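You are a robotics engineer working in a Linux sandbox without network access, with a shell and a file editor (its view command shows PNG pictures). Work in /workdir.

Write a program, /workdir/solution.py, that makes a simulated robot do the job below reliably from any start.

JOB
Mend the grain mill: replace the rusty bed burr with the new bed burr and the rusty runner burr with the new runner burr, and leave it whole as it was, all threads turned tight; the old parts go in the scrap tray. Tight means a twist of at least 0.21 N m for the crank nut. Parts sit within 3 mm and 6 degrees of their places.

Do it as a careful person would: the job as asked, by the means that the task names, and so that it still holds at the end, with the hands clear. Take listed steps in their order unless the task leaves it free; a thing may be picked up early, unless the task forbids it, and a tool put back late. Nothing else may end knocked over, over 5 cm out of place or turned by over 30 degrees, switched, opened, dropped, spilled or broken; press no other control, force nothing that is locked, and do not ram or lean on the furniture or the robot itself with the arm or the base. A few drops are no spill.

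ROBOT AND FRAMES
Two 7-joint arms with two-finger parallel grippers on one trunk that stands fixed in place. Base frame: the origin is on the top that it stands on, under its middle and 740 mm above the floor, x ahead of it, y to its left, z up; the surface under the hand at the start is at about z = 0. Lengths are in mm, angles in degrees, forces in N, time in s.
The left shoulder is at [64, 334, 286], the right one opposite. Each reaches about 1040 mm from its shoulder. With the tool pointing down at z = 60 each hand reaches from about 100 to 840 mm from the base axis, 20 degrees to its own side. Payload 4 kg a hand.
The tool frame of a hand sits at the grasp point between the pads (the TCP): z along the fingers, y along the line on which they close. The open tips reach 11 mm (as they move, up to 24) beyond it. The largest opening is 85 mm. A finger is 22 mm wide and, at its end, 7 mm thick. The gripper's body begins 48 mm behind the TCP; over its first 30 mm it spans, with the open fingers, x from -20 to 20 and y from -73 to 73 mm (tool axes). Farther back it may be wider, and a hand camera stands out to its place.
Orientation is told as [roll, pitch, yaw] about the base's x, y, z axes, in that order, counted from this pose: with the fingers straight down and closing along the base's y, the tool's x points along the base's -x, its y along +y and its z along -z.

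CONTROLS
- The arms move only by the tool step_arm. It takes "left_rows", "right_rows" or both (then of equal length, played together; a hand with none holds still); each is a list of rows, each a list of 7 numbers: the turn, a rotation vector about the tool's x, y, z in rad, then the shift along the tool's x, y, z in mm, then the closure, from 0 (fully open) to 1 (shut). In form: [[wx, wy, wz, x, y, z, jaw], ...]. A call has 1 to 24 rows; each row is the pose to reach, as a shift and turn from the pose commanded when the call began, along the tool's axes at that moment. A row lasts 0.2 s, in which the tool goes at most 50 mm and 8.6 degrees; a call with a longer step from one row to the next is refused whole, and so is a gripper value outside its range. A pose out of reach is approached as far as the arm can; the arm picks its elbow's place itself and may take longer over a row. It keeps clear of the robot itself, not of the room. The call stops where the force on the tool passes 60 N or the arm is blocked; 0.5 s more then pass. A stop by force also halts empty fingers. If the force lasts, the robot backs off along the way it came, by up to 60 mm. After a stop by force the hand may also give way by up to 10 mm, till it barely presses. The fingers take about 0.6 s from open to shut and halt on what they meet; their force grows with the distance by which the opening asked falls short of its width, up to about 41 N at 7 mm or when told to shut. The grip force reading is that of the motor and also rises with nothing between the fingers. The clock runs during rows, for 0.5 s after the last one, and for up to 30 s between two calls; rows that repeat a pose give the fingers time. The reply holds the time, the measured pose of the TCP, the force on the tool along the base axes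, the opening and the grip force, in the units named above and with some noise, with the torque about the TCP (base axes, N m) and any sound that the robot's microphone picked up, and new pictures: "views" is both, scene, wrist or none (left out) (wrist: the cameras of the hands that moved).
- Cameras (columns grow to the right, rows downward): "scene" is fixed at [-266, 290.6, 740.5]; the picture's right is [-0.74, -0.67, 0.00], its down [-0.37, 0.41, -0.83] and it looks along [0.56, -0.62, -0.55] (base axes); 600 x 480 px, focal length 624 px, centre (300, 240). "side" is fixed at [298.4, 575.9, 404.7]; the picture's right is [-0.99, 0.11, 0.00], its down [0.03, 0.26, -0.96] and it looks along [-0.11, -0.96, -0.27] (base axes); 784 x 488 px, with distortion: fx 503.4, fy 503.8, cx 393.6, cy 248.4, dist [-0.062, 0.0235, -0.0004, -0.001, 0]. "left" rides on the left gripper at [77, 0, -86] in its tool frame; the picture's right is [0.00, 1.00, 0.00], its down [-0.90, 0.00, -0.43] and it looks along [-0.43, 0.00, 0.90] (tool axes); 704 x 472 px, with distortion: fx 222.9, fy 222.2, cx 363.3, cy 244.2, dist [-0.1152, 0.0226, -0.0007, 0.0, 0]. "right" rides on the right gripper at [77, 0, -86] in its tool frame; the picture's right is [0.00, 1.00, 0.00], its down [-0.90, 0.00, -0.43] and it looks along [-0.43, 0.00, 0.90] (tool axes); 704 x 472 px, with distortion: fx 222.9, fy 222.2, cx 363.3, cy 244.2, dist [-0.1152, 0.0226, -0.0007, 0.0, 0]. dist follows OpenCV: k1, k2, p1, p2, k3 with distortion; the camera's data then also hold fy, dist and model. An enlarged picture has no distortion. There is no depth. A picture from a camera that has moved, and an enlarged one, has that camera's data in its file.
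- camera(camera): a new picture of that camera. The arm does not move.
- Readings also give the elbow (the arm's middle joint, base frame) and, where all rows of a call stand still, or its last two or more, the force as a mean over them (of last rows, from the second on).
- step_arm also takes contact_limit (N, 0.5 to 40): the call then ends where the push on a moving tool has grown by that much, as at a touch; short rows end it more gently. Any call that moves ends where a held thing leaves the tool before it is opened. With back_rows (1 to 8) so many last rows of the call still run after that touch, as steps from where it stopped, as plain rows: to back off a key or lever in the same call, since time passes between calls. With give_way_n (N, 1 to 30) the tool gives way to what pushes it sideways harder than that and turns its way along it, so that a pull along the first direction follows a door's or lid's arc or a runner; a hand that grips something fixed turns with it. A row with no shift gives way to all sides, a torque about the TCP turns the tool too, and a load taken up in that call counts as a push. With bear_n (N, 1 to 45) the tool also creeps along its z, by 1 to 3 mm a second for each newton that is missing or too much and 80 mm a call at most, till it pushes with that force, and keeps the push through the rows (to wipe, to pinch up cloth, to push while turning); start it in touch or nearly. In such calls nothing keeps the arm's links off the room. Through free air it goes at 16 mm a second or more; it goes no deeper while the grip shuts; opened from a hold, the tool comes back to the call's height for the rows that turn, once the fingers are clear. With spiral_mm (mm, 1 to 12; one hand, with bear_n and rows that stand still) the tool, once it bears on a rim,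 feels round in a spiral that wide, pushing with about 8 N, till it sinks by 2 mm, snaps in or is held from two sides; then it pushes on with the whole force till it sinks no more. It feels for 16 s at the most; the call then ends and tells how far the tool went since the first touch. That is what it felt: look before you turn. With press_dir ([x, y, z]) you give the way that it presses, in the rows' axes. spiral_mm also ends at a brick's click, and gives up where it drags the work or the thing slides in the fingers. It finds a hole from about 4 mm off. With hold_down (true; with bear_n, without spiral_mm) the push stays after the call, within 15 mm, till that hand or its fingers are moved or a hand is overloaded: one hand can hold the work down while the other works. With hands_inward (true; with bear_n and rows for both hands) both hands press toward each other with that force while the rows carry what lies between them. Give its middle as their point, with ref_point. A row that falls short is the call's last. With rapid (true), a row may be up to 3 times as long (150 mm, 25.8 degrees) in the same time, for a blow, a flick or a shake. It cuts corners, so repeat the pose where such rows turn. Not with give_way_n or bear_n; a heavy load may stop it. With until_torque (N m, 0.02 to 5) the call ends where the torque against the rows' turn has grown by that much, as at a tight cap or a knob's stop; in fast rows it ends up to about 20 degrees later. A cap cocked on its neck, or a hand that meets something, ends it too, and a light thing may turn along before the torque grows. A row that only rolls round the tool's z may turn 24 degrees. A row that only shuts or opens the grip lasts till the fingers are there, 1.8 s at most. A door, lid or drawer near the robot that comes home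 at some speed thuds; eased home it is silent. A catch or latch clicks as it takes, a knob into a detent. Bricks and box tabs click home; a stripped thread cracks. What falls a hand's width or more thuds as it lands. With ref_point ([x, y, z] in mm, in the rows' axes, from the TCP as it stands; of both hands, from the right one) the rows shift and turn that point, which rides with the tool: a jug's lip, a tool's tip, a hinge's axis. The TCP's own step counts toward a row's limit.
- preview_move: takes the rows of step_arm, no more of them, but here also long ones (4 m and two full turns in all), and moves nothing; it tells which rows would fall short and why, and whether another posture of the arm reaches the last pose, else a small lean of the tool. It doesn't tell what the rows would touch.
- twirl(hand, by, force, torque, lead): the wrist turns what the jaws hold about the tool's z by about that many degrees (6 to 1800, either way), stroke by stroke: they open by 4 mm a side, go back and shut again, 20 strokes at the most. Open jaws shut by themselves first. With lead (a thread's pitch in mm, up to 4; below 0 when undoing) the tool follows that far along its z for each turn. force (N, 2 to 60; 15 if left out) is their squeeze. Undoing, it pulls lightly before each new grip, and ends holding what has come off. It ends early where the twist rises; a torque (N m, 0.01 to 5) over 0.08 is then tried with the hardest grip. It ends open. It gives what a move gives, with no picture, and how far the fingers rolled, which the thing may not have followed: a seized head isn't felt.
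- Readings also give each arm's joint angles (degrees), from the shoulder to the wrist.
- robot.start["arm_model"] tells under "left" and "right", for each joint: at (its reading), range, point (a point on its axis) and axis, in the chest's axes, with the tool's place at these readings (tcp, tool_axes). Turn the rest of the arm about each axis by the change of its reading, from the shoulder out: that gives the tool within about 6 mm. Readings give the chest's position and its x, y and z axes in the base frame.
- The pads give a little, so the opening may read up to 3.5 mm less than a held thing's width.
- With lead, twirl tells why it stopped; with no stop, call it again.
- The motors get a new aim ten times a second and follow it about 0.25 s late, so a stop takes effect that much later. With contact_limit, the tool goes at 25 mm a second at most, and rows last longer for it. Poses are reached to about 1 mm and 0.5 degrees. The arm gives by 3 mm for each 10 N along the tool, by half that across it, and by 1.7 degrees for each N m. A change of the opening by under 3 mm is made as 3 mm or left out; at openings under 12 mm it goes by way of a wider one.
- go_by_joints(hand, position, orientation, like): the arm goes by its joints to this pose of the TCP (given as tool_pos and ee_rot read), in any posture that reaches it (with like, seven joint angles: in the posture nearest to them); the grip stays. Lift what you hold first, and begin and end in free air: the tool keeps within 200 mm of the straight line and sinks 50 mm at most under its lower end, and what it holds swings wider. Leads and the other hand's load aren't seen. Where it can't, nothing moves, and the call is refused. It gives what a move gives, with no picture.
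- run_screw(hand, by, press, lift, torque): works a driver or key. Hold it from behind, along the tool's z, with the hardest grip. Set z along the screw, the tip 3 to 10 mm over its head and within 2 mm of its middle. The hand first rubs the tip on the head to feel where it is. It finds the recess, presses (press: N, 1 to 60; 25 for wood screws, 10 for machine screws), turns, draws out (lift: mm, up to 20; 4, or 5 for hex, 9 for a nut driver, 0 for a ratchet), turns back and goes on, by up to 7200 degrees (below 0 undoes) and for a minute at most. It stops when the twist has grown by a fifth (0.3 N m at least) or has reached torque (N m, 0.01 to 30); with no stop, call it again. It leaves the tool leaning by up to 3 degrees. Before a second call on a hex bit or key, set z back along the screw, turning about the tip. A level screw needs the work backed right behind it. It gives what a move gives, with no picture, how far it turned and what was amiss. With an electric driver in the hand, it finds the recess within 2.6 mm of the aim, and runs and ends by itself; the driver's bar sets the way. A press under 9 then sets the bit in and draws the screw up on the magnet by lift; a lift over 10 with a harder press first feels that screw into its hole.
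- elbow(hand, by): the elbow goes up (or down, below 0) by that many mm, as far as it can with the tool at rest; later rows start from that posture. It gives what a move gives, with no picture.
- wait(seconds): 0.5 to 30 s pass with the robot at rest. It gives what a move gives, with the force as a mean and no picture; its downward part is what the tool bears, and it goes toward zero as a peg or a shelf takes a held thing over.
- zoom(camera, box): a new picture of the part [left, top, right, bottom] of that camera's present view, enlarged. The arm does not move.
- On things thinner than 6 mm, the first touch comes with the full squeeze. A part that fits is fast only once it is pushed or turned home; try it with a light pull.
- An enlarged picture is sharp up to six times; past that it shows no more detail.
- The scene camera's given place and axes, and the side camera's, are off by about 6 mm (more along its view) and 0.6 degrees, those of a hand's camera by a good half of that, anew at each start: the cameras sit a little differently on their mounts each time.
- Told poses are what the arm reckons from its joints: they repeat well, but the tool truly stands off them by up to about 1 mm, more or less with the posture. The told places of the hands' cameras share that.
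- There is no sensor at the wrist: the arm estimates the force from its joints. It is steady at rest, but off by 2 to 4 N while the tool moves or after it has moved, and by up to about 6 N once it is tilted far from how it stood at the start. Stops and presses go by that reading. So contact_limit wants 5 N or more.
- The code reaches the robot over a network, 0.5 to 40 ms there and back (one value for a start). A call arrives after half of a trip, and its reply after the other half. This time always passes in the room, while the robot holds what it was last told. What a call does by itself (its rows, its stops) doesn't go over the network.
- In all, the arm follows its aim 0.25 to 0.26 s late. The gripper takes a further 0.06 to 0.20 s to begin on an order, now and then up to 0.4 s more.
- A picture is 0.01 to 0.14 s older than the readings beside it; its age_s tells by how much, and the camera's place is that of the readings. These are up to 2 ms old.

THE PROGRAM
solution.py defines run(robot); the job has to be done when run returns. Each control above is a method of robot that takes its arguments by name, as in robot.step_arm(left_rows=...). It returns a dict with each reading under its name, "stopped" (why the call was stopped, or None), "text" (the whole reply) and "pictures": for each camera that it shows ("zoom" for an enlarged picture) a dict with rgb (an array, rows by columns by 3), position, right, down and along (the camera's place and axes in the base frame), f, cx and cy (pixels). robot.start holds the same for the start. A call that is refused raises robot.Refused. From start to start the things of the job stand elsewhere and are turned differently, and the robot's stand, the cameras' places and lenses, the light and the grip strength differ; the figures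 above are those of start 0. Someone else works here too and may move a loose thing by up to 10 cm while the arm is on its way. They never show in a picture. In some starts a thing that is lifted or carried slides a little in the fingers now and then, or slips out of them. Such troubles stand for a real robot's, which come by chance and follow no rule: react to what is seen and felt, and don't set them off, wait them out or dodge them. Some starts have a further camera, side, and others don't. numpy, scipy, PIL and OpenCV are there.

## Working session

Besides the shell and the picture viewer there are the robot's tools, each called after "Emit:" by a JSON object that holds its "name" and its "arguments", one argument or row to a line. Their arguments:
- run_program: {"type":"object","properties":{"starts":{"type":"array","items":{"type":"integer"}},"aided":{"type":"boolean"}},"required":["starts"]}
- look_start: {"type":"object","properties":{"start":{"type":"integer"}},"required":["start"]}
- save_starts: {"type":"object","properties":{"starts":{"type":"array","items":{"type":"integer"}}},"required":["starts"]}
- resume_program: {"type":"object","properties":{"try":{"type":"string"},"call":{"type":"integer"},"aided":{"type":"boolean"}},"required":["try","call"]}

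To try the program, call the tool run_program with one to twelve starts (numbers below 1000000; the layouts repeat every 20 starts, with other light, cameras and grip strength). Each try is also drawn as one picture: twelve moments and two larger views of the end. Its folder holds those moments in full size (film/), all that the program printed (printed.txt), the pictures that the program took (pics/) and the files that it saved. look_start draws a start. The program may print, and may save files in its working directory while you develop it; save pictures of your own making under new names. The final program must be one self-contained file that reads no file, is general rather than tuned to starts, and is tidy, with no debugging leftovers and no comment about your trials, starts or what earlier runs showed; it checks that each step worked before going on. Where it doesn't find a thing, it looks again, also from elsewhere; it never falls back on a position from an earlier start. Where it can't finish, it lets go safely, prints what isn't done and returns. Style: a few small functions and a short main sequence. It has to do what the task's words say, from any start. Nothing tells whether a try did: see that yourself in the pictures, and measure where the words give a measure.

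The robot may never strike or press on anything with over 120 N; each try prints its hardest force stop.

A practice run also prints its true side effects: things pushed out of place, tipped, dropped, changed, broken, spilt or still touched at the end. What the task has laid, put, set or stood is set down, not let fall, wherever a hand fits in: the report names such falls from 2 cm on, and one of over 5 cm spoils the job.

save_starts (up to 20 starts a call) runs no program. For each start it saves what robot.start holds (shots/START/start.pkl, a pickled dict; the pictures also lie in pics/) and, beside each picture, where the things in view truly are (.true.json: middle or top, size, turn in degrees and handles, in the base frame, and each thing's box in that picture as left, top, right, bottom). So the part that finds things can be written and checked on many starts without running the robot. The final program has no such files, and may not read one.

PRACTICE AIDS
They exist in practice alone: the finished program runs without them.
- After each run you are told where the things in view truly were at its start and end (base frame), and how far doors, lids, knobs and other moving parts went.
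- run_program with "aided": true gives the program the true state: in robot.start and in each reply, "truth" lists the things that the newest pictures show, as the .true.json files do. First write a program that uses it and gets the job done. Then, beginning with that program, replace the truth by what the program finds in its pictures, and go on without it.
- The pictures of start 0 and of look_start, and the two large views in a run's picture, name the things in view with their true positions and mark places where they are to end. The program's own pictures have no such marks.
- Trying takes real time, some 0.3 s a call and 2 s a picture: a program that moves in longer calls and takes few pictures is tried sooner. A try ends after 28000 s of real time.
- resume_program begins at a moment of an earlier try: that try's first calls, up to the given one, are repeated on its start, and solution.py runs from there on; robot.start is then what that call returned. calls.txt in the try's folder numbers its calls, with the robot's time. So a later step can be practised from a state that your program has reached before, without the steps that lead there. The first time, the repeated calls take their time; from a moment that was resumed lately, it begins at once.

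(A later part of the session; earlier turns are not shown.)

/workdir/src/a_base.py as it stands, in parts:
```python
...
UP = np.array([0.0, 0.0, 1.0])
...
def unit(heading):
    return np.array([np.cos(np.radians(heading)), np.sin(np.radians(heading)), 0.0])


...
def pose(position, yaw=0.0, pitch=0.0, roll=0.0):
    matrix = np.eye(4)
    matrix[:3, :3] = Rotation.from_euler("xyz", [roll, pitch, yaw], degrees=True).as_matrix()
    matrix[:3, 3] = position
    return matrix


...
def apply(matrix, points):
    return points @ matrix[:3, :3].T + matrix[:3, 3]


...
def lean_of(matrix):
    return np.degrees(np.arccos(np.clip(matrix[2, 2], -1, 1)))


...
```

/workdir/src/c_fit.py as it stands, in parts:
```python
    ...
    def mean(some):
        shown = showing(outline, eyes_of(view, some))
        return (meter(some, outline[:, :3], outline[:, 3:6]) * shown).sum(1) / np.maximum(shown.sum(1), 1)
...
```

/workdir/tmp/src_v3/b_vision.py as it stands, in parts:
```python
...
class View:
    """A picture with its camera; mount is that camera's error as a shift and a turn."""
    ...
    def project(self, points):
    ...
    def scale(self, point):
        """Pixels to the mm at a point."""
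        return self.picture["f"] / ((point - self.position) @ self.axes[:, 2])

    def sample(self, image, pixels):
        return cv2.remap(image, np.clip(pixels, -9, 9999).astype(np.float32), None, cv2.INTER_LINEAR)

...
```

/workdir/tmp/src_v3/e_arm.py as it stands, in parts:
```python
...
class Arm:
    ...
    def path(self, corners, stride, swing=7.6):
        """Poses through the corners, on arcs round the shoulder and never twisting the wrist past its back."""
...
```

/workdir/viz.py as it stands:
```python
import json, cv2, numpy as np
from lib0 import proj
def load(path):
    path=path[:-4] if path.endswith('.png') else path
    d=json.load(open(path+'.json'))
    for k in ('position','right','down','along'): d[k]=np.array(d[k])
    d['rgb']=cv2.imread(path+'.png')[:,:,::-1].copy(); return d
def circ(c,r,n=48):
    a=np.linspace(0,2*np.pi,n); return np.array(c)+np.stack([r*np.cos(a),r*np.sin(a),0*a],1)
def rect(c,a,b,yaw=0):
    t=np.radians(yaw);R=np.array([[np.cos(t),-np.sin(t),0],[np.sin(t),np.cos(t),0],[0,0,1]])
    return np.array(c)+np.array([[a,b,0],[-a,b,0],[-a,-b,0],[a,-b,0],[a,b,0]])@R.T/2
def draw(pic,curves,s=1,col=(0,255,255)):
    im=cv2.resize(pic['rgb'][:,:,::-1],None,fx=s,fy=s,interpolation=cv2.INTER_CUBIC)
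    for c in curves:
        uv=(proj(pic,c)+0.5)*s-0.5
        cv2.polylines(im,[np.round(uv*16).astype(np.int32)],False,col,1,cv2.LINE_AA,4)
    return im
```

```bash
cd /workdir; cat src/g_handle.py
```

```text
# ---------------------------------------------------------------- finding and taking a part

GOOD_FIT = 0.25


def sight(arm, part, guess, span, turn=None):
    """Fit a part's outline to a close picture: its score and pose."""
    view = arm.zoom(apply(guess, part.outline[:, :3]), span + 4)
    if view is None:
        return 0.0, guess
    score, found = fit(view, part.outline, guess, span, min(part.period / 2, 45 if turn is None else turn))
    LOG("sight", part.name, "%.2f" % score, P(found), TRUE(part))  # DEV
    OVER(view, part.outline, found, part.name + " %.2f" % score, guess, arm)  # DEV
    return score, found


def likely_place(bench, part, views, tried):
    """The best patch of the part's colour and size, on the table or on the mill: its score and middle."""
    allowed = beside(np.dstack([GRID_X, GRID_Y]), placed(np.eye(4), TRUNK_SOLIDS) + bench.others).min(2) > 0
    for other in bench.parts:
        if other.colour == part.colour and not other.missing:
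            allowed &= ~around(other.pose, 35)
    found = []
    for level, region in ((0, ~around(bench.mill, 70)), (PLATE_Z, around(bench.mill, 90)), (160, around(bench.mill, 90))):
        z, outside = level + part.middle[2] + 5, 1.8 * part.radius
        marks = [(part.colour, z, ring(0, 0.8 * part.radius), 1), (part.colour, z, ring(outside, outside + 12), -1)]
        for point in tried:
            region &= ~around(pose(point), 30 * (abs(point[2] - z) < 40))
        score, where = match(views, marks, allowed=allowed & region, agree=2)
        found.append((score, where[:3, 3] + z * UP))
    return max(found, key=lambda place: place[0])


def settled(bench, part, where):
    """A fitted pose, set straight where the part must be lying flat or sitting on the spindle."""
    if len(part.handles) == 2 and lean_of(where) > 90:
        where = where @ part.handles[1].foot
    if lean_of(where) < 7:
        where = pose(where[:3, 3], yaw_of(where if part.period else part.pose))
        if bench.on_spindle(where):
            where[:2, 3] = bench.mill[:2, 3]
    drop = min(np.array([0, 18, PLATE_Z, part.seat_z]) - part.underside(where), key=abs)
    return shifted(where, drop * (abs(drop) < 3) * UP)


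def examine(bench, part, point):
    """Look at a point from three sides; tells whether the part lies there, in whatever attitude."""
    arm, views = bench.left, []
    for _ in range(3):
        hover(bench, arm, point, views)
        views.append(arm.zoom(point[None], np.linalg.norm(part.hull(pose(-part.middle)), axis=1).max() + 30))
        views = [view for view in views if view is not None]
    score, found = fit_freely(views, part, point) if views else (0, None)
    EXAMINED(bench, part, point, views, score, found)  # DEV
    if score > 0.25:
        part.pose, part.missing = settled(bench, part, found), False
    return not part.missing


def search(bench, part):
    """Look for a part where it was last believed to be, then round the mill, then all over the table."""
    arm, last, views, tried = bench.left, part.pose[:3, 3] * [1, 1, 0], [], []
    seat = apply(bench.seat(part), part.middle) + 8 * UP
    park(bench, bench.right)
    if gap(part.pose, bench.mill) < 30 and examine(bench, part, seat):
        return
    for point in (last, bench.mill[:3, 3], *(arm.from_polar(*lookout)[:3, 3] * [1, 1, 0] for lookout in LOOKOUTS)):
        for _ in range(2):
            hover(bench, arm, point, views[-1:])
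            views.append(arm.look())
            SEARCHED(bench, part, views[-1])  # DEV
        for _ in range(2):
            score, place = likely_place(bench, part, views, tried)
            LOG("likely", part.name, "%.2f" % score, np.round(place), TRUE(part))  # DEV
            if score < 0.3:
                break
            if examine(bench, part, place):
                return
            tried.append(place)
    if not examine(bench, part, seat):
        raise Hopeless(f"the {part.name} was not found")


def plan_grip(bench, arm, part, width, grips, goals):
    """The best grip by which a part can be taken and left at one of the goals, or None."""
    taking = bench.comfort(arm, part, width, part.pose @ grips, part.underside(part.pose))
    grips, taking = grips[taking > 0], taking[taking > 0]
    if not len(grips) or not len(goals):
        return None
    ends = np.array(goals)[:, None] @ grips
    leaving = np.array([bench.comfort(arm, part, width, some, part.underside(goal)) for some, goal in zip(ends, goals)])
    LOG("plan", part.name, arm.side, "grips", len(grips), "pairs", (leaving > 0).sum())  # DEV
    scores = (leaving > 0) * (np.minimum(taking, leaving) + 0.2 * (taking + leaving))
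    at = best_in_reach(bench, arm, scores, np.broadcast_to(part.pose @ grips, ends.shape), ends)
    return None if at is None else grips[at[1]]


def clasp(arm, part, width):
    """Shut the fingers on a part; tells whether it is held."""
    arm.grip(width - 10)
    if not arm.feels(width):
        return False
    arm.part, arm.width, arm.hold = part, width, np.linalg.inv(arm.tool) @ part.pose
    return True


def close_on(arm, part, width, grip):
    """Come down round a part and grip it; tells whether it is held."""
    tool = part.pose @ grip
    touched = arm.move(tool, stride=5, contact_limit=8)
    if not touched or arm.tool[2, 3] < tool[2, 3] + 3:
        arm.settle(shifted(tool, (arm.tool[2, 3] + 1.5 - tool[2, 3]) * touched * UP))
        if clasp(arm, part, width):
            arm.hold[1, 3] = np.linalg.inv(grip)[1, 3]
            return True
        arm.grip(width + 16)
    arm.refused.append(tool)
    arm.rise(part.height + 20)
    return False


def lift_clear(bench, arm):
    """Raise the held part off the spindle or whatever it lies on."""
    where = arm.tool @ arm.hold
    rise = TIP_Z + 10 - where[2, 3] if bench.on_spindle(where) else 30
    if rise > 3 and arm.rise(rise):
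        raise Failed(f"the {arm.part.name} is stuck")


def take(bench, arm, part, handle, tilts, goals):
    """Pick a part up so that it can be left at one of the goals; tells whether the arm can."""
    for _ in range(4):
        grip = plan_grip(bench, arm, part, handle.width, handle.grips(tilts=tilts), goals)
        if grip is None:
            return False
        known, seated = part.pose, bench.on_spindle(part.pose)
        across, height = (known @ grip)[:3, 1], max(TIP_Z + 20 - known[2, 3] - handle.tip_z, 30) if seated else 80
        above = pose(height * (UP - across[2] * across))
        arm.opening = handle.width + 16
        travel(bench, arm, above @ known @ grip)
        score, found = sight(arm, part, known, *((3, 8) if seated else (12, 45) if lean_of(known) < 5 else (5, 4)))
        if score > GOOD_FIT:
            part.pose = shifted(found, known[:3, 3] - found[:3, 3]) if seated else found
        elif not seated and lean_of(known) < 5:
            part.lose(known, "is not where it was")
        if gap(known, part.pose) < 8 and abs(wrap(yaw_of(known) - yaw_of(part.pose))) < 10:
            arm.move(above @ part.pose @ grip)
            if close_on(arm, part, handle.width, grip):
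                lift_clear(bench, arm)
                return True
    part.lose(part.pose, "could not be gripped")


def let_go(arm, rise):
    part, arm.part = arm.part, None
    part.pose = arm.tool @ arm.hold
    arm.grip(arm.width + 16)
    arm.rise(rise)


def free_fingers(arm):
    """Set down whatever is between the fingers right where it is, open them and draw back."""
    arm.part, arm.slipped = None, False
    arm.grip(arm.opening)
    if arm.read("grip_width") > arm.opening + 2:
        arm.move(shifted(arm.tool, (20 - arm.tool[2, 3]) * UP), stride=5, contact_limit=6)
    arm.grip(arm.width + 16)
    arm.rise(80)


# ---------------------------------------------------------------- laying a part down

UPRIGHT = (np.eye(4),)


def free_spots(bench, arm, part, size):
    """A few bare spots near the mill, off the way to the tray, where this arm and the left one work with ease."""
    room = (cv2.distanceTransform(bench.bare.astype(np.uint8), cv2.DIST_L2, 5) * CELL)[::12, ::12].ravel()
    spots = np.dstack([GRID_X, GRID_Y, 0 * GRID_X])[::12, ::12].reshape(-1, 3)
    shunned = placed(np.eye(4), TRUNK_SOLIDS) + (placed(bench.tray, TRAY_SOLIDS) if bench.tray is not None else [])
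    room = np.min([room, beside(spots, bench.obstacles(part)).min(1), beside(spots, shunned).min(1) - 50], 0)
    worth = np.minimum(room - size, 40) / 2 - np.linalg.norm(spots - bench.mill[:3, 3], axis=1) / 16
    for hand in {arm, bench.left}:
        worth -= np.maximum(abs(np.hypot(*(spots - hand.shoulder).T[:2]) - 500) - 190, 0) / 4
    near = [k for k in np.argsort(-worth) if room[k] > size + 10][:90]
    if not near:
        raise Failed(f"there is no room for the {part.name}")
    handle = part.handles[0]
    grips = handle.grips(headings=range(0, 360, 20), tilts=part.tilts[-1:] if arm is bench.left else (0, 20))
    tools = np.vstack([pose(spots[k]) @ grips for k in near])
    ease = [np.sort(bench.comfort(hand, part, handle.width, tools).reshape(len(near), -1))[:, -5:].mean(1)
            for hand in {arm, bench.left}]
    worth, chosen = worth[near] + 1.5 * np.min(ease, 0), []
    for k in np.argsort(-worth):
        if worth[k] > worth.max() - 15 and all(np.linalg.norm(spots[near[k]] - spot) > 80 for spot in chosen):
            chosen.append(spots[near[k]])
    return chosen


def free_places(bench, arm, part, attitudes=UPRIGHT, count=1):
    """Poses for a part on the table, from which the left hand can take it again and stand it up."""
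    tipped, goals = lean_of(attitudes[0]) > 45, []
    for spot in free_spots(bench, arm, part, 56 if tipped or part is bench.crank else part.radius)[:count]:
        for attitude, yaw in product(attitudes, range(0, 360, 20)):
            turned = pose([0, 0, 0], yaw) @ attitude
            low, high = part.hull(turned).min(0), part.hull(turned).max(0)
            goals.append(shifted(turned, spot - [*(low + high)[:2] / 2, low[2]]))
    again = [(handle.width, handle.grips(tilts=(-45, 45, 54) if tipped else part.tilts[-1:]))
             for handle in (part.handles if tipped else part.handles[:1])]
    ease = np.array([max(bench.comfort(bench.left, part, width, goal @ grips).max() for width, grips in again) for goal in goals])
    return [goal for goal, score in zip(goals, ease) if score >= ease.max() - 10]


def tray_places(bench, part):
    """Poses in the tray: its far end for the tall runner, any free spot for the bed."""
    if bench.tray is None:
        raise Hopeless("the scrap tray was not found")
    away = np.sign((bench.tray[:3, 3] - bench.left.shoulder) @ bench.tray[:3, 0])
    along = (32, 55) if part is bench.old_runner else (-55, -40, -20, 40, 55)
    spots = apply(bench.tray, np.array([[away * u, v, 4] for u in along for v in (0, -16, 16)]))
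    spots = spots[beside(spots, bench.obstacles(part)).min(1) > part.radius + 9]
    return [pose(spot, yaw) for spot in spots for yaw in range(0, 360, 30)]


def best_goal(bench, arm, goals):
    """The goal at which the arm can best leave what it holds."""
    tools = np.reshape(goals, (-1, 4, 4)) @ np.linalg.inv(arm.hold)
    at = None
    if goals:
        scores = bench.comfort(arm, arm.part, arm.width, tools, arm.part.underside(goals[0]) - 1)
        at = best_in_reach(bench, arm, scores, tools)
    if at is None:
        raise Failed(f"the {arm.part.name} cannot be brought to its place")
    return goals[at[0]]


def stand_off(bench, arm, goal, z, back):
    """Hold the part at a height, short of its goal where there is room, so that the camera sees both."""
    tool = shifted(goal, (z - arm.part.underside(goal)) * UP) @ np.linalg.inv(arm.hold)
    tools = np.array([shifted(tool, -back * k * unit(tool_angles(tool)[0])) for k in (1, 0.7, 0.4, 0)])
    room = np.minimum(clearance(tools, hand_balls(arm.width), bench.obstacles(arm.part)), 4 * arm.reach(tools))
    travel(bench, arm, tools[(np.minimum(room, 20) * arm.trust(tools).round()).argmax()])


def lower(bench, arm, goal):
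    """Set the held part down on what is under it."""
    part, tool = arm.part, goal @ np.linalg.inv(arm.hold)
    travel(bench, arm, shifted(tool, 40 * UP))
    sight(arm, part, arm.tool @ arm.hold, 4, 4)  # DEV
    arm.move(shifted(tool, -6 * UP), stride=5, contact_limit=6)
    LOG("set down at", P(arm.tool @ arm.hold))  # DEV
    let_go(arm, 70)
    score, part.pose = sight(arm, part, goal, 10, 10)
    if score < GOOD_FIT:
        part.lose(goal, "is not where it was put")


def lay_aside(bench, arm, attitudes=UPRIGHT, count=1):
    """Put the held part on a free place of the table."""
    for _ in range(4):
        goal = best_goal(bench, arm, free_places(bench, arm, arm.part, attitudes, count))
        stand_off(bench, arm, goal, 110, arm.part.radius + 14)
        wood = arm.look().shows("wood", apply(goal, arm.part.core[None]) * [1, 1, 0]).mean()
        LOG("spot wood %.2f" % wood)  # DEV
        if wood > 0.4:
            return lower(bench, arm, goal)
        bench.bare &= ~around(goal, 40)
    raise Failed(f"there is no room for the {arm.part.name}")


def lay_in_tray(bench, arm):
    """See where the tray stands now, and set the held part down in it."""
    for z, back in ((140, 110), (250, 140)):
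        stand_off(bench, arm, best_goal(bench, arm, tray_places(bench, arm.part)), z, back)
        view = arm.look()
        score, tray = fit(view, TRAY_RIM, bench.tray, 105, 15)
        steel = view.shows("steel", apply(tray, TRAY_RIM[None, :, :3] * 0.7)).mean()
        LOG("tray again %.2f steel %.2f" % (score, steel), P(tray))  # DEV
        if score > 0.3 and steel > 0.3:
            bench.tray = tray
            return lower(bench, arm, best_goal(bench, arm, tray_places(bench, arm.part)))
    raise Failed("the scrap tray is not where it was")


# ---------------------------------------------------------------- putting a part on the spindle

def seats(bench, part):
    """Where a part may go; the crank has to suit the runner's square as it stands."""
    if part is bench.crank:
        return [bench.seat(part) @ pose([0, 0, 0], wrap(yaw_of(bench.new_runner.pose) - part.yaw, 90))]
    step = 10 if part is bench.nut else part.period or 360
    return [bench.seat(part) @ pose([0, 0, 0], yaw) for yaw in range(0, 360, step)]


def aim(bench, arm, goal):
    """Measure the held part against the spindle's tip: the tool pose that puts it at its goal."""
    part = arm.part
    stand_off(bench, arm, goal, TIP_Z + 10, part.radius + 14)
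    score, found = sight(arm, part, arm.tool @ arm.hold, 6, 6)
    if score < GOOD_FIT:
        raise Failed(f"the {part.name} has shifted in the fingers")
    arm.hold = np.linalg.inv(arm.tool) @ found
    tip = pose(bench.mill[:3, 3] + TIP_Z * UP)
    view = arm.zoom(tip[None, :3, 3], 14)
    score, tip = fit(view, TIP, tip, 2.5)
    LOG("tip %.2f" % score, np.round(tip[:2, 3] - bench.mill[:2, 3], 2))  # DEV
    if score > 0.4:
        goal = shifted(goal, (tip[:3, 3] - goal[:3, 3]) * [1, 1, 0])
    return goal @ np.linalg.inv(arm.hold)


def press_down(arm, force, rows=None, **options):
    down = (-UP @ arm.tool[:3, :3]).tolist()
    arm.step(rows or arm.rows([arm.tool] * 5), bear_n=force, press_dir=down, **options)


def swung(arm, yaw):
    """The tool pose that turns the held part about its own axis."""
    middle = (arm.tool @ arm.hold)[:3, 3]
    return pose(middle, yaw) @ pose(-middle) @ arm.tool


def slide_on(bench, arm, tool):
    """Lower the held part along the spindle to this tool pose; tells whether it got there."""
    def short():
        return arm.tool[2, 3] - tool[2, 3]
    above = shifted(tool, short() * UP)
    arm.move(above, stride=20)
    arm.settle(above)
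    for _ in range(4):
        arm.move(shifted(arm.tool, -(short() + 4) * UP), stride=5, contact_limit=8)
        LOG("short %.1f" % short())  # DEV
        sight(arm, arm.part, arm.tool @ arm.hold, 3, 3)  # DEV
        if short() < 1.5:
            return True
        before = short()
        press_down(arm, 10, spiral_mm=2.5)
        LOG("after spiral short %.1f" % short())  # DEV
        if short() > before - 2 and arm.part.period:
            press_down(arm, 8, arm.rows([swung(arm, yaw) for yaw in (1.5, 3, 4.5, 3, 0, -1.5, -3, -4.5, -3, 0)]))
            LOG("after wiggle short %.1f" % short())  # DEV
        if short() < 1.5:
            return True
        if short() > before - 2:
            return False
    return False


def put_on(bench, arm, rest=0.0):
    """Put the held part on the spindle, down to rest above its seat."""
    for _ in range(2):
        goal = best_goal(bench, arm, seats(bench, arm.part))
        if slide_on(bench, arm, shifted(aim(bench, arm, goal), rest * UP)):
            return
        lift_clear(bench, arm)
    raise Failed(f"the {arm.part.name} does not go on")


def square_up(arm):
    """Turn the seated part that is still held to how it was."""
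    score, found = sight(arm, arm.part, arm.tool @ arm.hold, 3, 8)
    off = wrap(arm.part.yaw + 1 - yaw_of(found), arm.part.period)
    if score > GOOD_FIT and abs(off) > 1.5:
        arm.move(swung(arm, off), stride=5)
```

```bash
cd /workdir; cat src/h_job.py; cat build.py; cat tmp/h_drop.py; cat t_exam.py; cat tl.py
```

```text
# ---------------------------------------------------------------- the crank nut

PITCH = 1.25
THREAD = 7.5        # how far the nut rises till it is off
STROKE = 170.0


def nut_rise(bench):
    return max(bench.nut.pose[2, 3] - bench.nut.seat_z, 0)


def nut_grip(bench, turn):
    """The grip on the nut with the hand turned from straight ahead."""
    heading = bearing(bench.mill[:3, 3] - bench.left.shoulder) + turn - yaw_of(bench.nut.pose)
    return bench.nut.handles[0].grips(headings=[heading], tilts=[0])[0]


def roll(arm, angle, rise, **options):
    """Roll the hand clockwise about its own axis."""
    count = int(abs(angle) / 24) + 1
    jaw = 1 - arm.opening / 85
    return arm.step([[0, 0, np.radians(angle) * k / count, 0, 0, -rise * k / count, jaw] for k in range(1, count + 1)], **options)


def stroke(bench, angle, **options):
    """Take the nut anew and turn it along its thread, clockwise by angle; tells whether it was stopped."""
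    arm, nut, turn = bench.left, bench.nut, np.sign(angle) * STROKE / 2
    width, grip = nut.handles[0].width, nut_grip(bench, turn)
    if arm.part:
        arm.part = None
        arm.grip(width + 10)
        roll(arm, arm.polar(arm.tool)[3] - turn, (nut.pose @ grip)[2, 3] - arm.tool[2, 3])
        arm.settle(nut.pose @ grip)
        held = clasp(arm, nut, width)
    else:
        arm.opening = width + 16
        travel(bench, arm, shifted(nut.pose @ grip, 35 * UP))
        held = close_on(arm, nut, width, grip)
    if not held:
        nut.lose(nut.pose, "is not on the spindle")
    rise = nut_rise(bench)
    stopped = roll(arm, angle, max(-PITCH * angle / 360, -rise), **options)
    rise = np.clip(rise - PITCH * (turn - arm.polar(arm.tool)[3]) / 360, 0, THREAD)
    nut.pose = shifted(bench.seat(nut), rise * UP)
    LOG("rise %.2f" % rise)  # DEV
    return stopped


def comes_free(arm):
    """Try the held nut with a light pull."""
    tool, before = arm.tool, arm.read("contact_force")[2]
    arm.move(shifted(tool, 4 * UP), shifted(tool, 4 * UP))
    LOG("pull %.1f" % (arm.read("contact_force")[2] - before))  # DEV
    if arm.read("contact_force")[2] - before > -5:
        return True
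    arm.move(tool)
    return False


def unscrew(bench):
    for _ in range(28):
        stroke(bench, -STROKE)
        if nut_rise(bench) > THREAD - 0.01 and comes_free(bench.left):
            return lift_clear(bench, bench.left)
    raise Failed("the crank nut does not come off")


def is_tight(bench):
    """Turn the held nut on till the fingers slide round it, then measure the twist that it bears."""
    arm = bench.left
    stroke(bench, 45)
    arm.part, arm.opening = None, 45.0
    arm.call("twirl", hand=arm.side, by=90, force=60, torque=0.27, lead=PITCH)
    tight = "torque asked" in (arm.reading["stopped"] or "")
    arm.rise(40)
    return tight


def screw_on(bench):
    for _ in range(28):
        near = nut_rise(bench) < 1.5
        stopped = stroke(bench, STROKE, **({"until_torque": 0.35} if near else {}))
        if (stopped or nut_rise(bench) == 0) and is_tight(bench):
            bench.nut.pose = bench.seat(bench.nut)
            return
    raise Failed("the crank nut does not get tight")


# ---------------------------------------------------------------- the steps of the job

def ways_up(part):
    """The attitudes in which to put a part down next: upright if that can be done, else on its side."""
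    attitude = shifted(part.pose, -part.pose[:3, 3])
    if lean_of(attitude) > 150:
        return [UPRIGHT, [pose([0, 0, 0], pitch=90) @ pose([0, 0, 0], spin) for spin in range(0, 360, 40)]]
    return [UPRIGHT, [attitude]] if lean_of(attitude) > 45 else [UPRIGHT]


def fetch(bench, part):
    """Bring a part, with either hand and any grip, nearer to standing where the left hand takes it well."""
    for arm, other in ((bench.left, bench.right), (bench.right, bench.left)):
        park(bench, other)
        for attitudes in ways_up(part):
            goals = free_places(bench, arm, part, attitudes, 3)
            if any(take(bench, arm, part, handle, handle.tilts, goals) for handle in part.handles):
                return lay_aside(bench, arm, attitudes, 3)
    raise Failed(f"the {part.name} is out of reach")


def pick_up(bench, part, goals):
    """Get a part into the left hand so that it can be left at one of the goals."""
    for _ in range(4):
        park(bench, bench.right)
        if lean_of(part.pose) < 5 and take(bench, bench.left, part, part.handles[0], part.tilts, goals):
            return
        fetch(bench, part)
    raise Failed(f"the {part.name} cannot be taken as it must")


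def take_off(bench, part):
    """Take a part off the mill and stand it on the table."""
    for _ in range(4):
        if lean_of(part.pose) < 5 and part.pose[2, 3] < 3:
            return
        if not bench.on_spindle(part.pose):
            fetch(bench, part)
            continue
        if part is bench.nut:
            unscrew(bench)
        else:
            pick_up(bench, part, free_places(bench, bench.left, part))
        lay_aside(bench, bench.left)
    raise Failed(f"the {part.name} does not stand on the table")


def scrap(bench, part):
    """Put a part into the tray."""
    goals = tray_places(bench, part)
    if (abs(part.hull(np.linalg.inv(bench.tray) @ part.pose)[:, :2]) > [101, 61]).any():
        pick_up(bench, part, goals)
        lay_in_tray(bench, bench.left)


def mount(bench, part):
    """Put a part on its seat in the mill."""
    arm = bench.left
    pick_up(bench, part, seats(bench, part))
    put_on(bench, arm)
    if part is bench.crank:
        square_up(arm)
    let_go(arm, TIP_Z + 20 - part.seat_z - part.handles[0].tip_z)
    seat = pose(bench.seat(part)[:3, 3], yaw_of(part.pose))
    score, found = sight(arm, part, seat, 3, 8)
    part.pose = pose(seat[:3, 3], yaw_of(found))
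    if score < GOOD_FIT:
        part.lose(seat, "is not on its seat")


def fasten(bench, nut):
    """Put the nut on the spindle and turn it tight."""
    if not bench.on_spindle(nut.pose):
        pick_up(bench, nut, seats(bench, nut))
        put_on(bench, bench.left, THREAD)
        nut.pose = shifted(bench.seat(nut), THREAD * UP)
    screw_on(bench)


def empty_hands(bench):
    """After a mishap, put down whatever is held."""
    for arm in (bench.left, bench.right):
        if arm.slipped:
            free_fingers(arm)
        elif arm.part and bench.on_spindle(arm.tool @ arm.hold) and arm.part.underside(arm.tool @ arm.hold) < TIP_Z:
            part = arm.part
            part.pose, part.missing = arm.tool @ arm.hold, True
            free_fingers(arm)
        elif arm.part:
            lay_aside(bench, arm, count=3)


def persist(bench, action, *parts):
    """Do a step, starting it anew after a mishap."""
    for attempt in range(7):
        try:
            empty_hands(bench)
            if any(part.missing for part in parts):
                search(bench, *parts)
            elif attempt and bench.mill is not None:
                park(bench, bench.left)
            return action(bench, *parts)
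        except Failed as mishap:
            print(mishap)
            LOG("MISHAP", mishap)  # DEV
    raise Hopeless("it keeps going wrong")


def give_up(bench):
    """Put down whatever is held and draw the hands back."""
    try:
        empty_hands(bench)
    except (Failed, Hopeless, bench.left.robot.Refused):
        for arm in (bench.left, bench.right):
            if arm.part or arm.slipped:
                free_fingers(arm)


def run(robot):
    bench = Bench(Arm(robot, "left"), Arm(robot, "right"))
    steps = [(take_off, bench.nut), (take_off, bench.crank), (take_off, bench.hopper),
             (scrap, bench.old_runner), (scrap, bench.old_bed),
             (mount, bench.new_bed), (mount, bench.new_runner),
             (mount, bench.hopper), (mount, bench.crank), (fasten, bench.nut)]
    try:
        persist(bench, survey)
        while steps:
            STAGE(bench, *steps[0])  # DEV
            persist(bench, *steps[0])
            steps.pop(0)
            bench.left.refused.clear()
        bench.left.rise(60)
        EXTRA(bench.left)  # DEV
        print("the mill is mended")
    except (Hopeless, robot.Refused) as trouble:
        print(f"{trouble}; not done:", ", ".join(f"{action.__name__} {part.name}" for action, part in steps))
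        EXTRA(bench.left)  # DEV
        give_up(bench)
    print("t", bench.left.reading["t"])  # DEV
import sys,glob,re
dev=len(sys.argv)>1
out=''
for f in sorted(glob.glob('src/[a-y]_*.py')):
    if f.endswith('_dev.py') and not dev: continue
    out+=open(f).read().rstrip('\n')+'\n\n\n'
if not dev: out=''.join(l for l in out.splitlines(True) if not l.rstrip().endswith('# DEV'))
out=out.rstrip('\n')+'\n'
if len(sys.argv)>2: out+='\n'+open(sys.argv[2]).read()
open('solution.py','w').write(out)
compile(out,'solution.py','exec'); print(len(out.splitlines()),'lines')
LAYOUTS={0: [190.0, -180.0, 305.0, -182.0], 1: [290.0, -130.0, 157.0, 74.0], 2: [240.0, -180.0, 104.0, -111.0], 3: [340.0, 70.0, 152.0, 208.0], 4: [190.0, -130.0, 9.0, -130.0], 5: [190.0, -180.0, 214.0, -25.0], 6: [140.0, -80.0, 43.0, -205.0], 7: [240.0, -130.0, 209.0, 154.0], 8: [140.0, -30.0, 69.0, 142.0], 9: [240.0, -80.0, 156.0, 249.0], 10: [240.0, -180.0, 301.0, -46.0], 11: [340.0, 70.0, 163.0, 293.0], 12: [290.0, -130.0, 154.0, 90.0], 13: [190.0, -80.0, 106.0, 87.0], 14: [240.0, -30.0, 249.0, 198.0], 15: [240.0, -130.0, 238.0, 116.0], 16: [340.0, 70.0, 180.0, 225.0], 17: [240.0, -130.0, 207.0, 81.0], 18: [290.0, -130.0, 174.0, 11.0], 19: [340.0, -30.0, 282.0, 278.0]}
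import random, traceback
TIME_LIMIT = 1000.0
_F = dict(rows=None, armed=None); _rng = random.Random(0)
def TNAME(part): return {"hopper": "mill hopper", "crank": "mill crank"}.get(part.name, part.name)
_lift, _step, _search, _settled = lift_clear, Arm.step, search, settled
def lift_clear(bench, arm):
    if _F["armed"] is arm.part:
        where = arm.tool @ arm.hold
        _F["rows"] = _rng.randint(2, 12) + (int(max(TIP_Z - where[2, 3], 0) / 20) if bench.on_spindle(where) else 0); _F["armed"] = None
    _lift(bench, arm)
def step(self, rows, **options):
    if self.part and _F["rows"] is not None:
        n = _F["rows"]; _F["rows"] -= len(rows)
        if n < len(rows):
            _F["rows"] = None; rows = [list(r) for r in rows[:n + 3]]
            for r in rows[n:]: r[6] = max(1 - (self.width + 14) / 85, 0)
            LOG("DROP", self.part.name, "row", n)
    elif not self.part: _F["rows"] = None
    return _step(self, rows, **options)
Arm.step = step
def settled(bench, part, where):
    where = _settled(bench, part, where); t = _TRUTH.get(TNAME(part))
    if len(part.handles) == 2 and t and t["tilt"] > 150 and lean_of(where) < 30 and "rusty" not in part.name:
        LOG("FLIPPED by truth"); where = where @ part.handles[1].foot
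    return where
def off_truth(part):
    t = _TRUTH.get(TNAME(part))
    middle = apply(part.pose, np.array([41.0 * (part.name == "crank"), 0, part.height / 2]))
    lean = lean_of(part.pose); dl = abs(lean - t["tilt"])
    if len(part.handles) == 2: dl = min(dl, abs(180 - lean - t["tilt"]))
    return np.linalg.norm(middle - t["centre"]), dl
def search(bench, part):
    LOGPIC(bench.left, bench.left.robot.camera(camera="scene"))
    try: _search(bench, part)
    except Hopeless as e: LOG("SEARCH", e)
    t = _TRUTH.get(TNAME(part))
    if not part.missing and max(off_truth(part)) < 8:
        LOG("FOUND", part.name, "err %.1f lean err %.1f" % off_truth(part), t); return
    LOG("WRONG", part.name, part.missing, P(part.pose), t)
    if t["centre"][2] > -20:
        part.missing = True; c = np.array(t["centre"], float)
        if part.name == "crank": c -= 41 * unit(t["yaw"])
        examine(bench, part, c + [_rng.uniform(-6, 6) for _ in range(3)])
        if not part.missing and max(off_truth(part)) < 8:
            LOG("FOUND with help", part.name, "err %.1f lean err %.1f" % off_truth(part)); return
    part.missing = True; bench.others.append((*t["centre"][:2], 0, 0, 60, t["centre"][2] + 45, 0))
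    raise Hopeless("lost " + part.name)
def tumble(bench, part):
    if getattr(part, "tumbled", False): return take_off(bench, part)
    arm = bench.left; handle = part.handles[2 if part is bench.crank else 0]
    if not take(bench, arm, part, handle, (45, 54), free_places(bench, arm, part, UPRIGHT, 3)):
        fetch(bench, part); raise Failed("fetched first")
    spot = free_spots(bench, arm, part, 70)[0]; az, r = arm.polar(pose(spot))[:2]
    tilt = -65 if len(part.handles) == 2 else _rng.choice([-30, -50, -65])
    tools = np.array([arm.from_polar(az, r, 170, turn, tilt) for turn in range(-100, 101, 10)])
    tool = tools[np.minimum(arm.reach(tools), clearance(pose(-60 * UP) @ tools, hand_balls(85), bench.obstacles(part))).argmax()]
    travel(bench, arm, tool)
    b = hand_balls(85); low = (apply(arm.tool, b[:, :3])[:, 2] - b[:, 3]).min()
    arm.rise(-min(part.underside(arm.tool @ arm.hold) - 25, low - 15))
    part.tumbled = True; LOG("TUMBLE", part.name, P(arm.tool @ arm.hold)); arm.opening = 85.0; arm.grip(85)
def near_by(bench, part):
    fetch(bench, part)
def run(robot):
    b = bench = Bench(Arm(robot, "left"), Arm(robot, "right"))
    persist(bench, survey)
    me = np.r_[b.mill[:2, 3], b.new_bed.pose[:2, 3]]; K = min(LAYOUTS, key=lambda k: np.linalg.norm(me - LAYOUTS[k])); _rng.seed(K); LOG("LAYOUT", K)
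    job = [(take_off, b.nut), (take_off, b.crank), (take_off, b.hopper), (scrap, b.old_runner), (scrap, b.old_bed),
           (mount, b.new_bed), (mount, b.new_runner), (mount, b.hopper), (mount, b.crank), (fasten, b.nut)]
    T = lambda p: (tumble, p); O = lambda p: (take_off, p)
    steps = {6: [(near_by, b.new_bed), T(b.new_bed), T(b.new_runner), O(b.nut), T(b.nut)],
             8: [(near_by, b.new_bed), T(b.new_runner), O(b.nut), T(b.nut), T(b.new_bed)],
             11: [(near_by, b.new_bed), T(b.new_bed), O(b.nut), O(b.crank), T(b.crank), T(b.nut)],
             1: [T(b.new_runner), O(b.nut), O(b.crank), O(b.hopper), T(b.hopper), T(b.crank)],
             15: [O(b.nut), T(b.nut), O(b.crank), T(b.crank), O(b.hopper), T(b.hopper)]}.get(K, job)
    drops = {3: (0, 1, 2, 3, 4), 4: (5, 6, 7), 5: (1, 3, 5, 7), 9: (2, 4, 6, 8), 12: (7, 8, 9), 17: (0, 1, 2, 3, 4), 19: (5, 6, 8, 9)}.get(K, ())
    for k, (action, part) in enumerate(steps):
        STAGE(bench, action, part); _F["armed"] = part if k in drops else None
        try:
            persist(bench, action, part); print("ok", action.__name__, part.name, bench.left.reading["t"])
        except (Hopeless, robot.Refused) as e:
            print("FAILED", action.__name__, part.name, e); LOG("FAILED", action.__name__, part.name, e)
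            give_up(bench); t = _TRUTH.get(TNAME(part)) or dict(centre=part.pose[:3, 3])
            if "time" in str(e) or action in (mount, fasten) or np.hypot(*(t["centre"][:2] - b.mill[:2, 3])) < 50: break
        except Exception:
            print(traceback.format_exc()); LOG(traceback.format_exc()); break
        bench.left.refused.clear()
    EXTRA(bench.left)
# refit the saved examine records: python3 t_exam.py RUN half [filter]
from tl import *
MK={'new bed burr':lambda:bed_burr('new bed burr','steel'),'rusty bed burr':lambda:bed_burr('rusty bed burr','rust'),'new runner burr':lambda:runner_burr('new runner burr','steel'),'rusty runner burr':lambda:runner_burr('rusty runner burr','rust'),'hopper':mill_hopper,'crank':mill_crank,'crank nut':crank_nut}
TN=lambda n:{"hopper":"mill hopper","crank":"mill crank"}.get(n,n)
L=[r for r in pickle.load(open('tmp/elist%s.pkl'%sys.argv[1],'rb')) if (r[3]<50 or r[2]>.2) and re.search(sys.argv[3] if len(sys.argv)>3 else '',r[0]+r[1])]
os.makedirs('tmp/ex',exist_ok=True)
for f,name,old,d,tilt in L[int(sys.argv[2])::2]:
    E=pickle.load(open(f,'rb')); V=[View(p,E['mount']) for p in E['pictures']]; part=MK[name](); t0=time.time(); z=E['point'][2]
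    floor=E.get('floor',0 if z<70 else 81 if z<130 else part.seat_z)
    s,w=fit_freely(V,part,E['point'],floor); r,l=_LAST[-1]; t=E['truth'][TN(name)]
    e=np.linalg.norm(apply(w,np.array([41.*(name=='crank'),0,part.height/2]))-t['centre'])
    print(f[14:-4],name,'old %.2f new %.2f'%(old,s),'rest %.3f %.2f l%.0f'%(*r[:2],lean_of(r[2])),'lean %.3f %.2f l%.0f'%(*l[:2],lean_of(l[2])),'L' if w is l[2] else 'R','true l%d err %.1f d %.0f'%(t['tilt'],e,d),'%.0fs'%(time.time()-t0),flush=True)
    ims=[]
    for v in V:
        p,_,sh=all_edges(part,eyes_of(v,w[None])); o=np.c_[p[0][sh[0]],np.zeros((sh.sum(),9))]; ims.append(cv2.resize(over(v,o,w)[:,115:589],(330,330),interpolation=cv2.INTER_AREA))
    cv2.imwrite('tmp/ex/%s.jpg'%f[14:-4].replace('/','_'),np.hstack(ims)); pickle.dump(w,open('tmp/ex/%s.pkl'%f[14:-4].replace('/','_'),'wb'))
# helpers for offline tests: load the sources without running anything
import sys,os,glob,re,pickle,time
sys.path.insert(0,'/workdir')
from viz import load
from stats import truth
os.makedirs('/workdir/tmp/off',exist_ok=True)
_src=''.join(open(f).read()+'\n\n' for f in sorted(glob.glob('/workdir/src/[a-y]_*.py')))
os.chdir('/workdir/tmp/off'); exec(_src); os.chdir('/workdir')
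np.set_printoptions(suppress=True,precision=2,linewidth=200)
def mount_of(d):
    return pickle.load(open(sorted(glob.glob(d+'/state_*.pkl'))[0],'rb'))['mount']
def over(view,outline,where,col=(255,255,0),im=None):
    im=view.rgb[:,:,::-1].copy() if im is None else im
    for u in view.project(apply(where,outline[:,:3])): cv2.circle(im,tuple(int(x) for x in np.round(np.clip(u,-99,9999)*16)),20,col,-1,cv2.LINE_AA,4)
    return im
```

```bash
cd /workdir; sed -i 's/^from tl import \*/from tl import *\nimport tl/; s/r,l=_LAST\[-1\]/r,l=tl._LAST[-1]/' t_exam.py; python3 - <<'E'
import pickle
L=pickle.load(open('tmp/elist013.pkl','rb')); print(len(L), len([r for r in L if r[3]<50 or r[2]>.2]))
E
(timeout 560 python3 t_exam.py 013 0 > tmp/ex0.txt 2>&1 &  timeout 560 python3 t_exam.py 013 1 > tmp/ex1.txt 2>&1; wait); cat tmp/ex0.txt tmp/ex1.txt | sort -k2,4
```

```text
139 63
103/e128 crank nut old 0.40 new 0.30 rest 0.120 0.23 l90 lean 0.174 0.30 l72 L true l0 err 2418.9 d 2415 11s
112/e402 crank nut old 0.38 new 0.37 rest 0.188 0.37 l0 lean 0.197 0.39 l2 R true l0 err 1.4 d 5 11s
115/e123 crank nut old 0.32 new 0.37 rest 0.217 0.37 l90 lean 0.216 0.37 l90 R true l90 err 1.4 d 4 12s
115/e152 crank nut old 0.45 new 0.42 rest 0.225 0.42 l0 lean 0.226 0.45 l8 R true l0 err 1.5 d 5 11s
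117/e124 crank nut old 0.35 new 0.32 rest 0.117 0.23 l90 lean 0.170 0.32 l114 L true l0 err 2338.3 d 2332 13s
115/e190 crank old 0.29 new 0.43 rest 0.155 0.27 l90 lean 0.267 0.43 l84 L true l82 err 1.7 d 33 12s
115/e181 crank old 0.31 new 0.21 rest 0.100 0.21 l90 lean 0.118 0.22 l81 R true l82 err 371.3 d 313 11s
111/e204 crank old 0.36 new 0.18 rest 0.056 0.15 l0 lean 0.085 0.18 l42 L true l0 err 79.8 d 46 11s
115/e339 crank old 0.39 new 0.40 rest 0.253 0.40 l90 lean 0.303 0.46 l83 R true l82 err 2.4 d 42 12s
112/e321 crank old 0.41 new 0.42 rest 0.275 0.42 l82 lean 0.283 0.43 l83 R true l82 err 3.7 d 42 13s
105/e153 crank old 0.44 new 0.42 rest 0.206 0.34 l90 lean 0.268 0.42 l83 L true l82 err 1.3 d 44 11s
111/e194 crank old 0.46 new 0.51 rest 0.249 0.39 l73 lean 0.334 0.51 l81 L true l0 err 353.5 d 320 12s
105/e118 crank old 0.47 new 0.49 rest 0.179 0.30 l73 lean 0.311 0.49 l61 L true l60 err 3.8 d 47 10s
117/e154 crank old 0.48 new 0.49 rest 0.308 0.49 l164 lean 0.311 0.49 l163 R true l163 err 1.3 d 40 12s
115/e306 crank old 0.50 new 0.50 rest 0.347 0.50 l0 lean 0.354 0.51 l2 R true l0 err 1.2 d 37 12s
117/e164 crank old 0.50 new 0.50 rest 0.317 0.50 l164 lean 0.325 0.51 l162 R true l163 err 1.9 d 47 13s
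112/e351 crank old 0.51 new 0.47 rest 0.327 0.47 l0 lean 0.345 0.50 l2 R true l0 err 1.9 d 42 10s
103/e158 crank old 0.56 new 0.53 rest 0.372 0.53 l0 lean 0.386 0.55 l2 R true l0 err 2.5 d 42 11s
105/e362 hopper old 0.38 new 0.31 rest 0.206 0.31 l0 lean 0.219 0.32 l1 R true l0 err 4.8 d 11 8s
112/e231 hopper old 0.40 new 0.32 rest 0.186 0.32 l101 lean 0.212 0.34 l102 R true l103 err 2.0 d 10 10s
115/e443 hopper old 0.40 new 0.38 rest 0.225 0.38 l94 lean 0.237 0.36 l91 R true l93 err 1.1 d 10 11s
103/e187 hopper old 0.43 new 0.36 rest 0.241 0.36 l94 lean 0.279 0.42 l93 R true l93 err 2.9 d 20 10s
104/e289 hopper old 0.45 new 0.36 rest 0.251 0.36 l0 lean 0.265 0.37 l1 R true l0 err 1.1 d 5 9s
104/e319 hopper old 0.46 new 0.36 rest 0.255 0.36 l0 lean 0.253 0.36 l2 R true l0 err 1.5 d 5 9s
109/e138 hopper old 0.47 new 0.34 rest 0.240 0.34 l0 lean 0.255 0.36 l0 R true l0 err 1.1 d 7 11s
112/e279 hopper old 0.48 new 0.37 rest 0.262 0.37 l0 lean 0.270 0.38 l1 R true l0 err 2.2 d 6 9s
117/e194 hopper old 0.49 new 0.37 rest 0.260 0.37 l0 lean 0.268 0.37 l1 R true l0 err 1.3 d 6 11s
103/e353 new bed burr old 0.60 new 0.49 rest 0.327 0.49 l0 lean 0.395 0.61 l0 R true l0 err 1.6 d 6 9s
104/e191 new bed burr old 0.60 new 0.57 rest 0.386 0.57 l180 lean 0.391 0.57 l178 R true l0 err 1.2 d 5 9s
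105/e290 new bed burr old 0.44 new 0.47 rest 0.185 0.31 l0 lean 0.263 0.47 l0 L true l0 err 4.3 d 5 9s
106/e078 new bed burr old 0.60 new 0.53 rest 0.352 0.53 l0 lean 0.387 0.59 l1 R true l0 err 73.9 d 74 9s
106/e088 new bed burr old 0.04 new 0.18 rest -0.019 0.05 l91 lean 0.081 0.18 l59 L true l0 err 58.8 d 5 9s
108/e059 new bed burr old 0.58 new 0.55 rest 0.371 0.55 l180 lean 0.377 0.56 l179 R true l0 err 1.2 d 6 10s
109/e276 new bed burr old 0.66 new 0.67 rest 0.340 0.51 l0 lean 0.445 0.67 l1 L true l0 err 2.2 d 5 9s
111/e077 new bed burr old 0.65 new 0.60 rest 0.411 0.60 l0 lean 0.440 0.66 l179 R true l0 err 7.2 d 7 9s
119/e189 new bed burr old 0.64 new 0.61 rest 0.423 0.61 l180 lean 0.443 0.65 l180 R true l0 err 1.5 d 30 12s
101/e058 new runner burr old 0.18 new 0.32 rest 0.083 0.20 l110 lean 0.169 0.32 l111 L true l112 err 1.2 d 19 10s
101/e067 new runner burr old 0.12 new 0.15 rest 0.069 0.15 l0 lean 0.073 0.16 l1 R true l112 err 28.8 d 48 11s
101/e212 new runner burr old 0.18 new 0.30 rest 0.176 0.30 l110 lean 0.194 0.32 l111 R true l112 err 1.3 d 15 11s
101/e258 new runner burr old 0.20 new 0.32 rest 0.076 0.18 l111 lean 0.183 0.32 l110 L true l112 err 1.3 d 17 10s
101/e284 new runner burr old 0.14 new 0.16 rest 0.052 0.14 l0 lean 0.071 0.16 l6 L true l112 err 29.8 d 42 12s
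101/e294 new runner burr old 0.23 new 0.17 rest 0.062 0.15 l91 lean 0.079 0.17 l96 L true l112 err 570.6 d 568 11s
101/e350 new runner burr old 0.14 new 0.17 rest 0.066 0.15 l0 lean 0.087 0.17 l12 L true l112 err 33.5 d 48 10s
101/e439 new runner burr old 0.21 new 0.30 rest 0.077 0.18 l111 lean 0.174 0.30 l110 L true l112 err 1.3 d 17 10s
101/e448 new runner burr old 0.12 new 0.15 rest 0.062 0.15 l0 lean 0.070 0.15 l2 R true l112 err 30.0 d 48 10s
104/e241 new runner burr old 0.43 new 0.43 rest 0.327 0.43 l0 lean 0.354 0.46 l1 R true l0 err 2.0 d 23 11s
106/e265 new runner burr old 0.21 new 0.18 rest 0.098 0.18 l0 lean 0.112 0.21 l2 R true l0 err 644.1 d 642 11s
108/e114 new runner burr old 0.19 new 0.32 rest 0.174 0.32 l109 lean 0.185 0.34 l109 R true l112 err 1.8 d 8 12s
108/e261 new runner burr old 0.10 new 0.32 rest 0.173 0.32 l109 lean 0.202 0.36 l110 R true l112 err 1.8 d 8 11s
108/e317 new runner burr old 0.23 new 0.17 rest 0.068 0.17 l110 lean 0.079 0.17 l100 R true l112 err 483.4 d 493 10s
108/e432 new runner burr old 0.17 new 0.32 rest 0.172 0.32 l111 lean 0.176 0.32 l111 R true l112 err 0.4 d 4 11s
109/e373 new runner burr old 0.42 new 0.41 rest 0.308 0.41 l0 lean 0.320 0.43 l1 R true l0 err 1.7 d 24 11s
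109/e412 new runner burr old 0.16 new 0.41 rest 0.240 0.41 l111 lean 0.250 0.43 l110 R true l112 err 2.2 d 12 10s
109/e532 new runner burr old 0.23 new 0.23 rest 0.095 0.19 l109 lean 0.133 0.23 l108 L true l112 err 345.3 d 399 11s
119/e241 new runner burr old 0.38 new 0.20 rest 0.111 0.20 l91 lean 0.124 0.21 l89 R true l112 err 219.5 d 255 13s
119/e250 new runner burr old 0.21 new 0.33 rest 0.182 0.33 l111 lean 0.190 0.32 l108 R true l112 err 1.5 d 3 13s
103/e280 rusty bed burr old 0.46 new 0.43 rest 0.280 0.43 l0 lean 0.310 0.48 l0 R true l180 err 2.2 d 5 10s
109/e186 rusty bed burr old 0.53 new 0.57 rest 0.227 0.37 l0 lean 0.350 0.57 l0 L true l0 err 2.9 d 5 9s
117/e264 rusty bed burr old 0.55 new 0.51 rest 0.337 0.51 l0 lean 0.343 0.51 l1 R true l0 err 165.6 d 144 10s
117/e273 rusty bed burr old 0.04 new 0.09 rest -0.002 0.08 l0 lean 0.008 0.09 l10 L true l0 err 20.1 d 7 11s
103/e245 rusty runner burr old 0.31 new 0.32 rest 0.199 0.32 l109 lean 0.203 0.33 l109 R true l109 err 2.3 d 21 10s
105/e221 rusty runner burr old 0.36 new 0.38 rest 0.279 0.38 l0 lean 0.293 0.39 l0 R true l0 err 3.4 d 23 10s
117/e223 rusty runner burr old 0.49 new 0.42 rest 0.322 0.42 l0 lean 0.400 0.50 l0 R true l0 err 5.0 d 27 12s
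```

```bash
cd /workdir; cat > t_face.py <<'E'
from tl import *
ims=[]
for f in sorted(glob.glob('tmp/ex/*.pkl')):
    k=os.path.basename(f)[:-4]; d,e=k.split('_'); E=pickle.load(open(glob.glob('runs/013_start%s/%s.pkl'%(d,e))[0],'rb'))
    if 'bed' not in E['name']: continue
    w=pickle.load(open(f,'rb')); V=[View(p,E['mount']) for p in E['pictures']]
    if lean_of(w)>90: w=w@pose(12*UP,pitch=180)
    x,y=np.meshgrid(np.linspace(-32,32,150),np.linspace(-32,32,150)); pts=apply(w,np.dstack([x,y,0*x+12]))
    row=[v.sample(v.rgb,v.project(pts))[:,:,::-1] for v in V]
    circ=apply(w,np.array([[r*unit(a)+12*UP for a in range(0,360,1)] for r in (19,21,23,25)]))
    out=[]
    for v in V:
        g=np.log(v.sample(v.rgb.astype(np.float32).mean(2),v.project(circ))+10).mean(0); F=abs(np.fft.rfft(g))/180
        out.append('%d:%.3f'%(F[8:].argmax()+8,F[8:].max()))
    print(k,E['name'],out,[round(v.scale(w[:3,3]),1) for v in V])
    ims.append(cv2.putText(np.hstack(row).copy(),k,(2,12),0,.45,(0,255,255),1))
while len(ims)%3: ims.append(0*ims[0])
cv2.imwrite('tmp/faces.jpg',np.vstack([np.hstack(ims[i:i+3]) for i in range(0,len(ims),3)]))
E
python3 t_face.py
```

```text
103_e280 rusty bed burr ['9:0.025', '13:0.030', '9:0.026'] [np.float64(3.6), np.float64(3.7), np.float64(3.7)]
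103_e353 new bed burr ['23:0.010', '23:0.067', '24:0.014'] [np.float64(3.7), np.float64(3.7), np.float64(3.5)]
104_e191 new bed burr ['25:0.031', '23:0.035', '23:0.163'] [np.float64(3.5), np.float64(3.7), np.float64(3.6)]
105_e290 new bed burr ['24:0.010', '22:0.075', '25:0.041'] [np.float64(3.6), np.float64(3.6), np.float64(3.7)]
106_e078 new bed burr ['9:0.001', '8:0.007', '8:0.001'] [np.float64(3.6), np.float64(3.7), np.float64(3.6)]
106_e088 new bed burr ['8:0.177', '9:0.012', '15:0.015'] [np.float64(4.3), np.float64(4.2), np.float64(4.0)]
108_e059 new bed burr ['24:0.011', '23:0.038', '24:0.069'] [np.float64(3.6), np.float64(3.7), np.float64(3.7)]
109_e186 rusty bed burr ['14:0.015', '25:0.038', '25:0.027'] [np.float64(3.6), np.float64(3.5), np.float64(3.6)]
109_e276 new bed burr ['24:0.013', '24:0.032', '25:0.082'] [np.float64(3.6), np.float64(3.4), np.float64(3.5)]
111_e077 new bed burr ['10:0.002', '27:0.001', '9:0.003'] [np.float64(3.7), np.float64(3.7), np.float64(3.7)]
117_e264 rusty bed burr ['9:0.023', '10:0.029', '9:0.025'] [np.float64(3.6), np.float64(3.8), np.float64(3.6)]
117_e273 rusty bed burr ['8:0.082', '9:0.072', '12:0.025'] [np.float64(3.1), np.float64(3.2), np.float64(3.1)]
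119_e189 new bed burr ['25:0.016', '23:0.035', '25:0.014'] [np.float64(3.4), np.float64(3.4), np.float64(3.6)]
```

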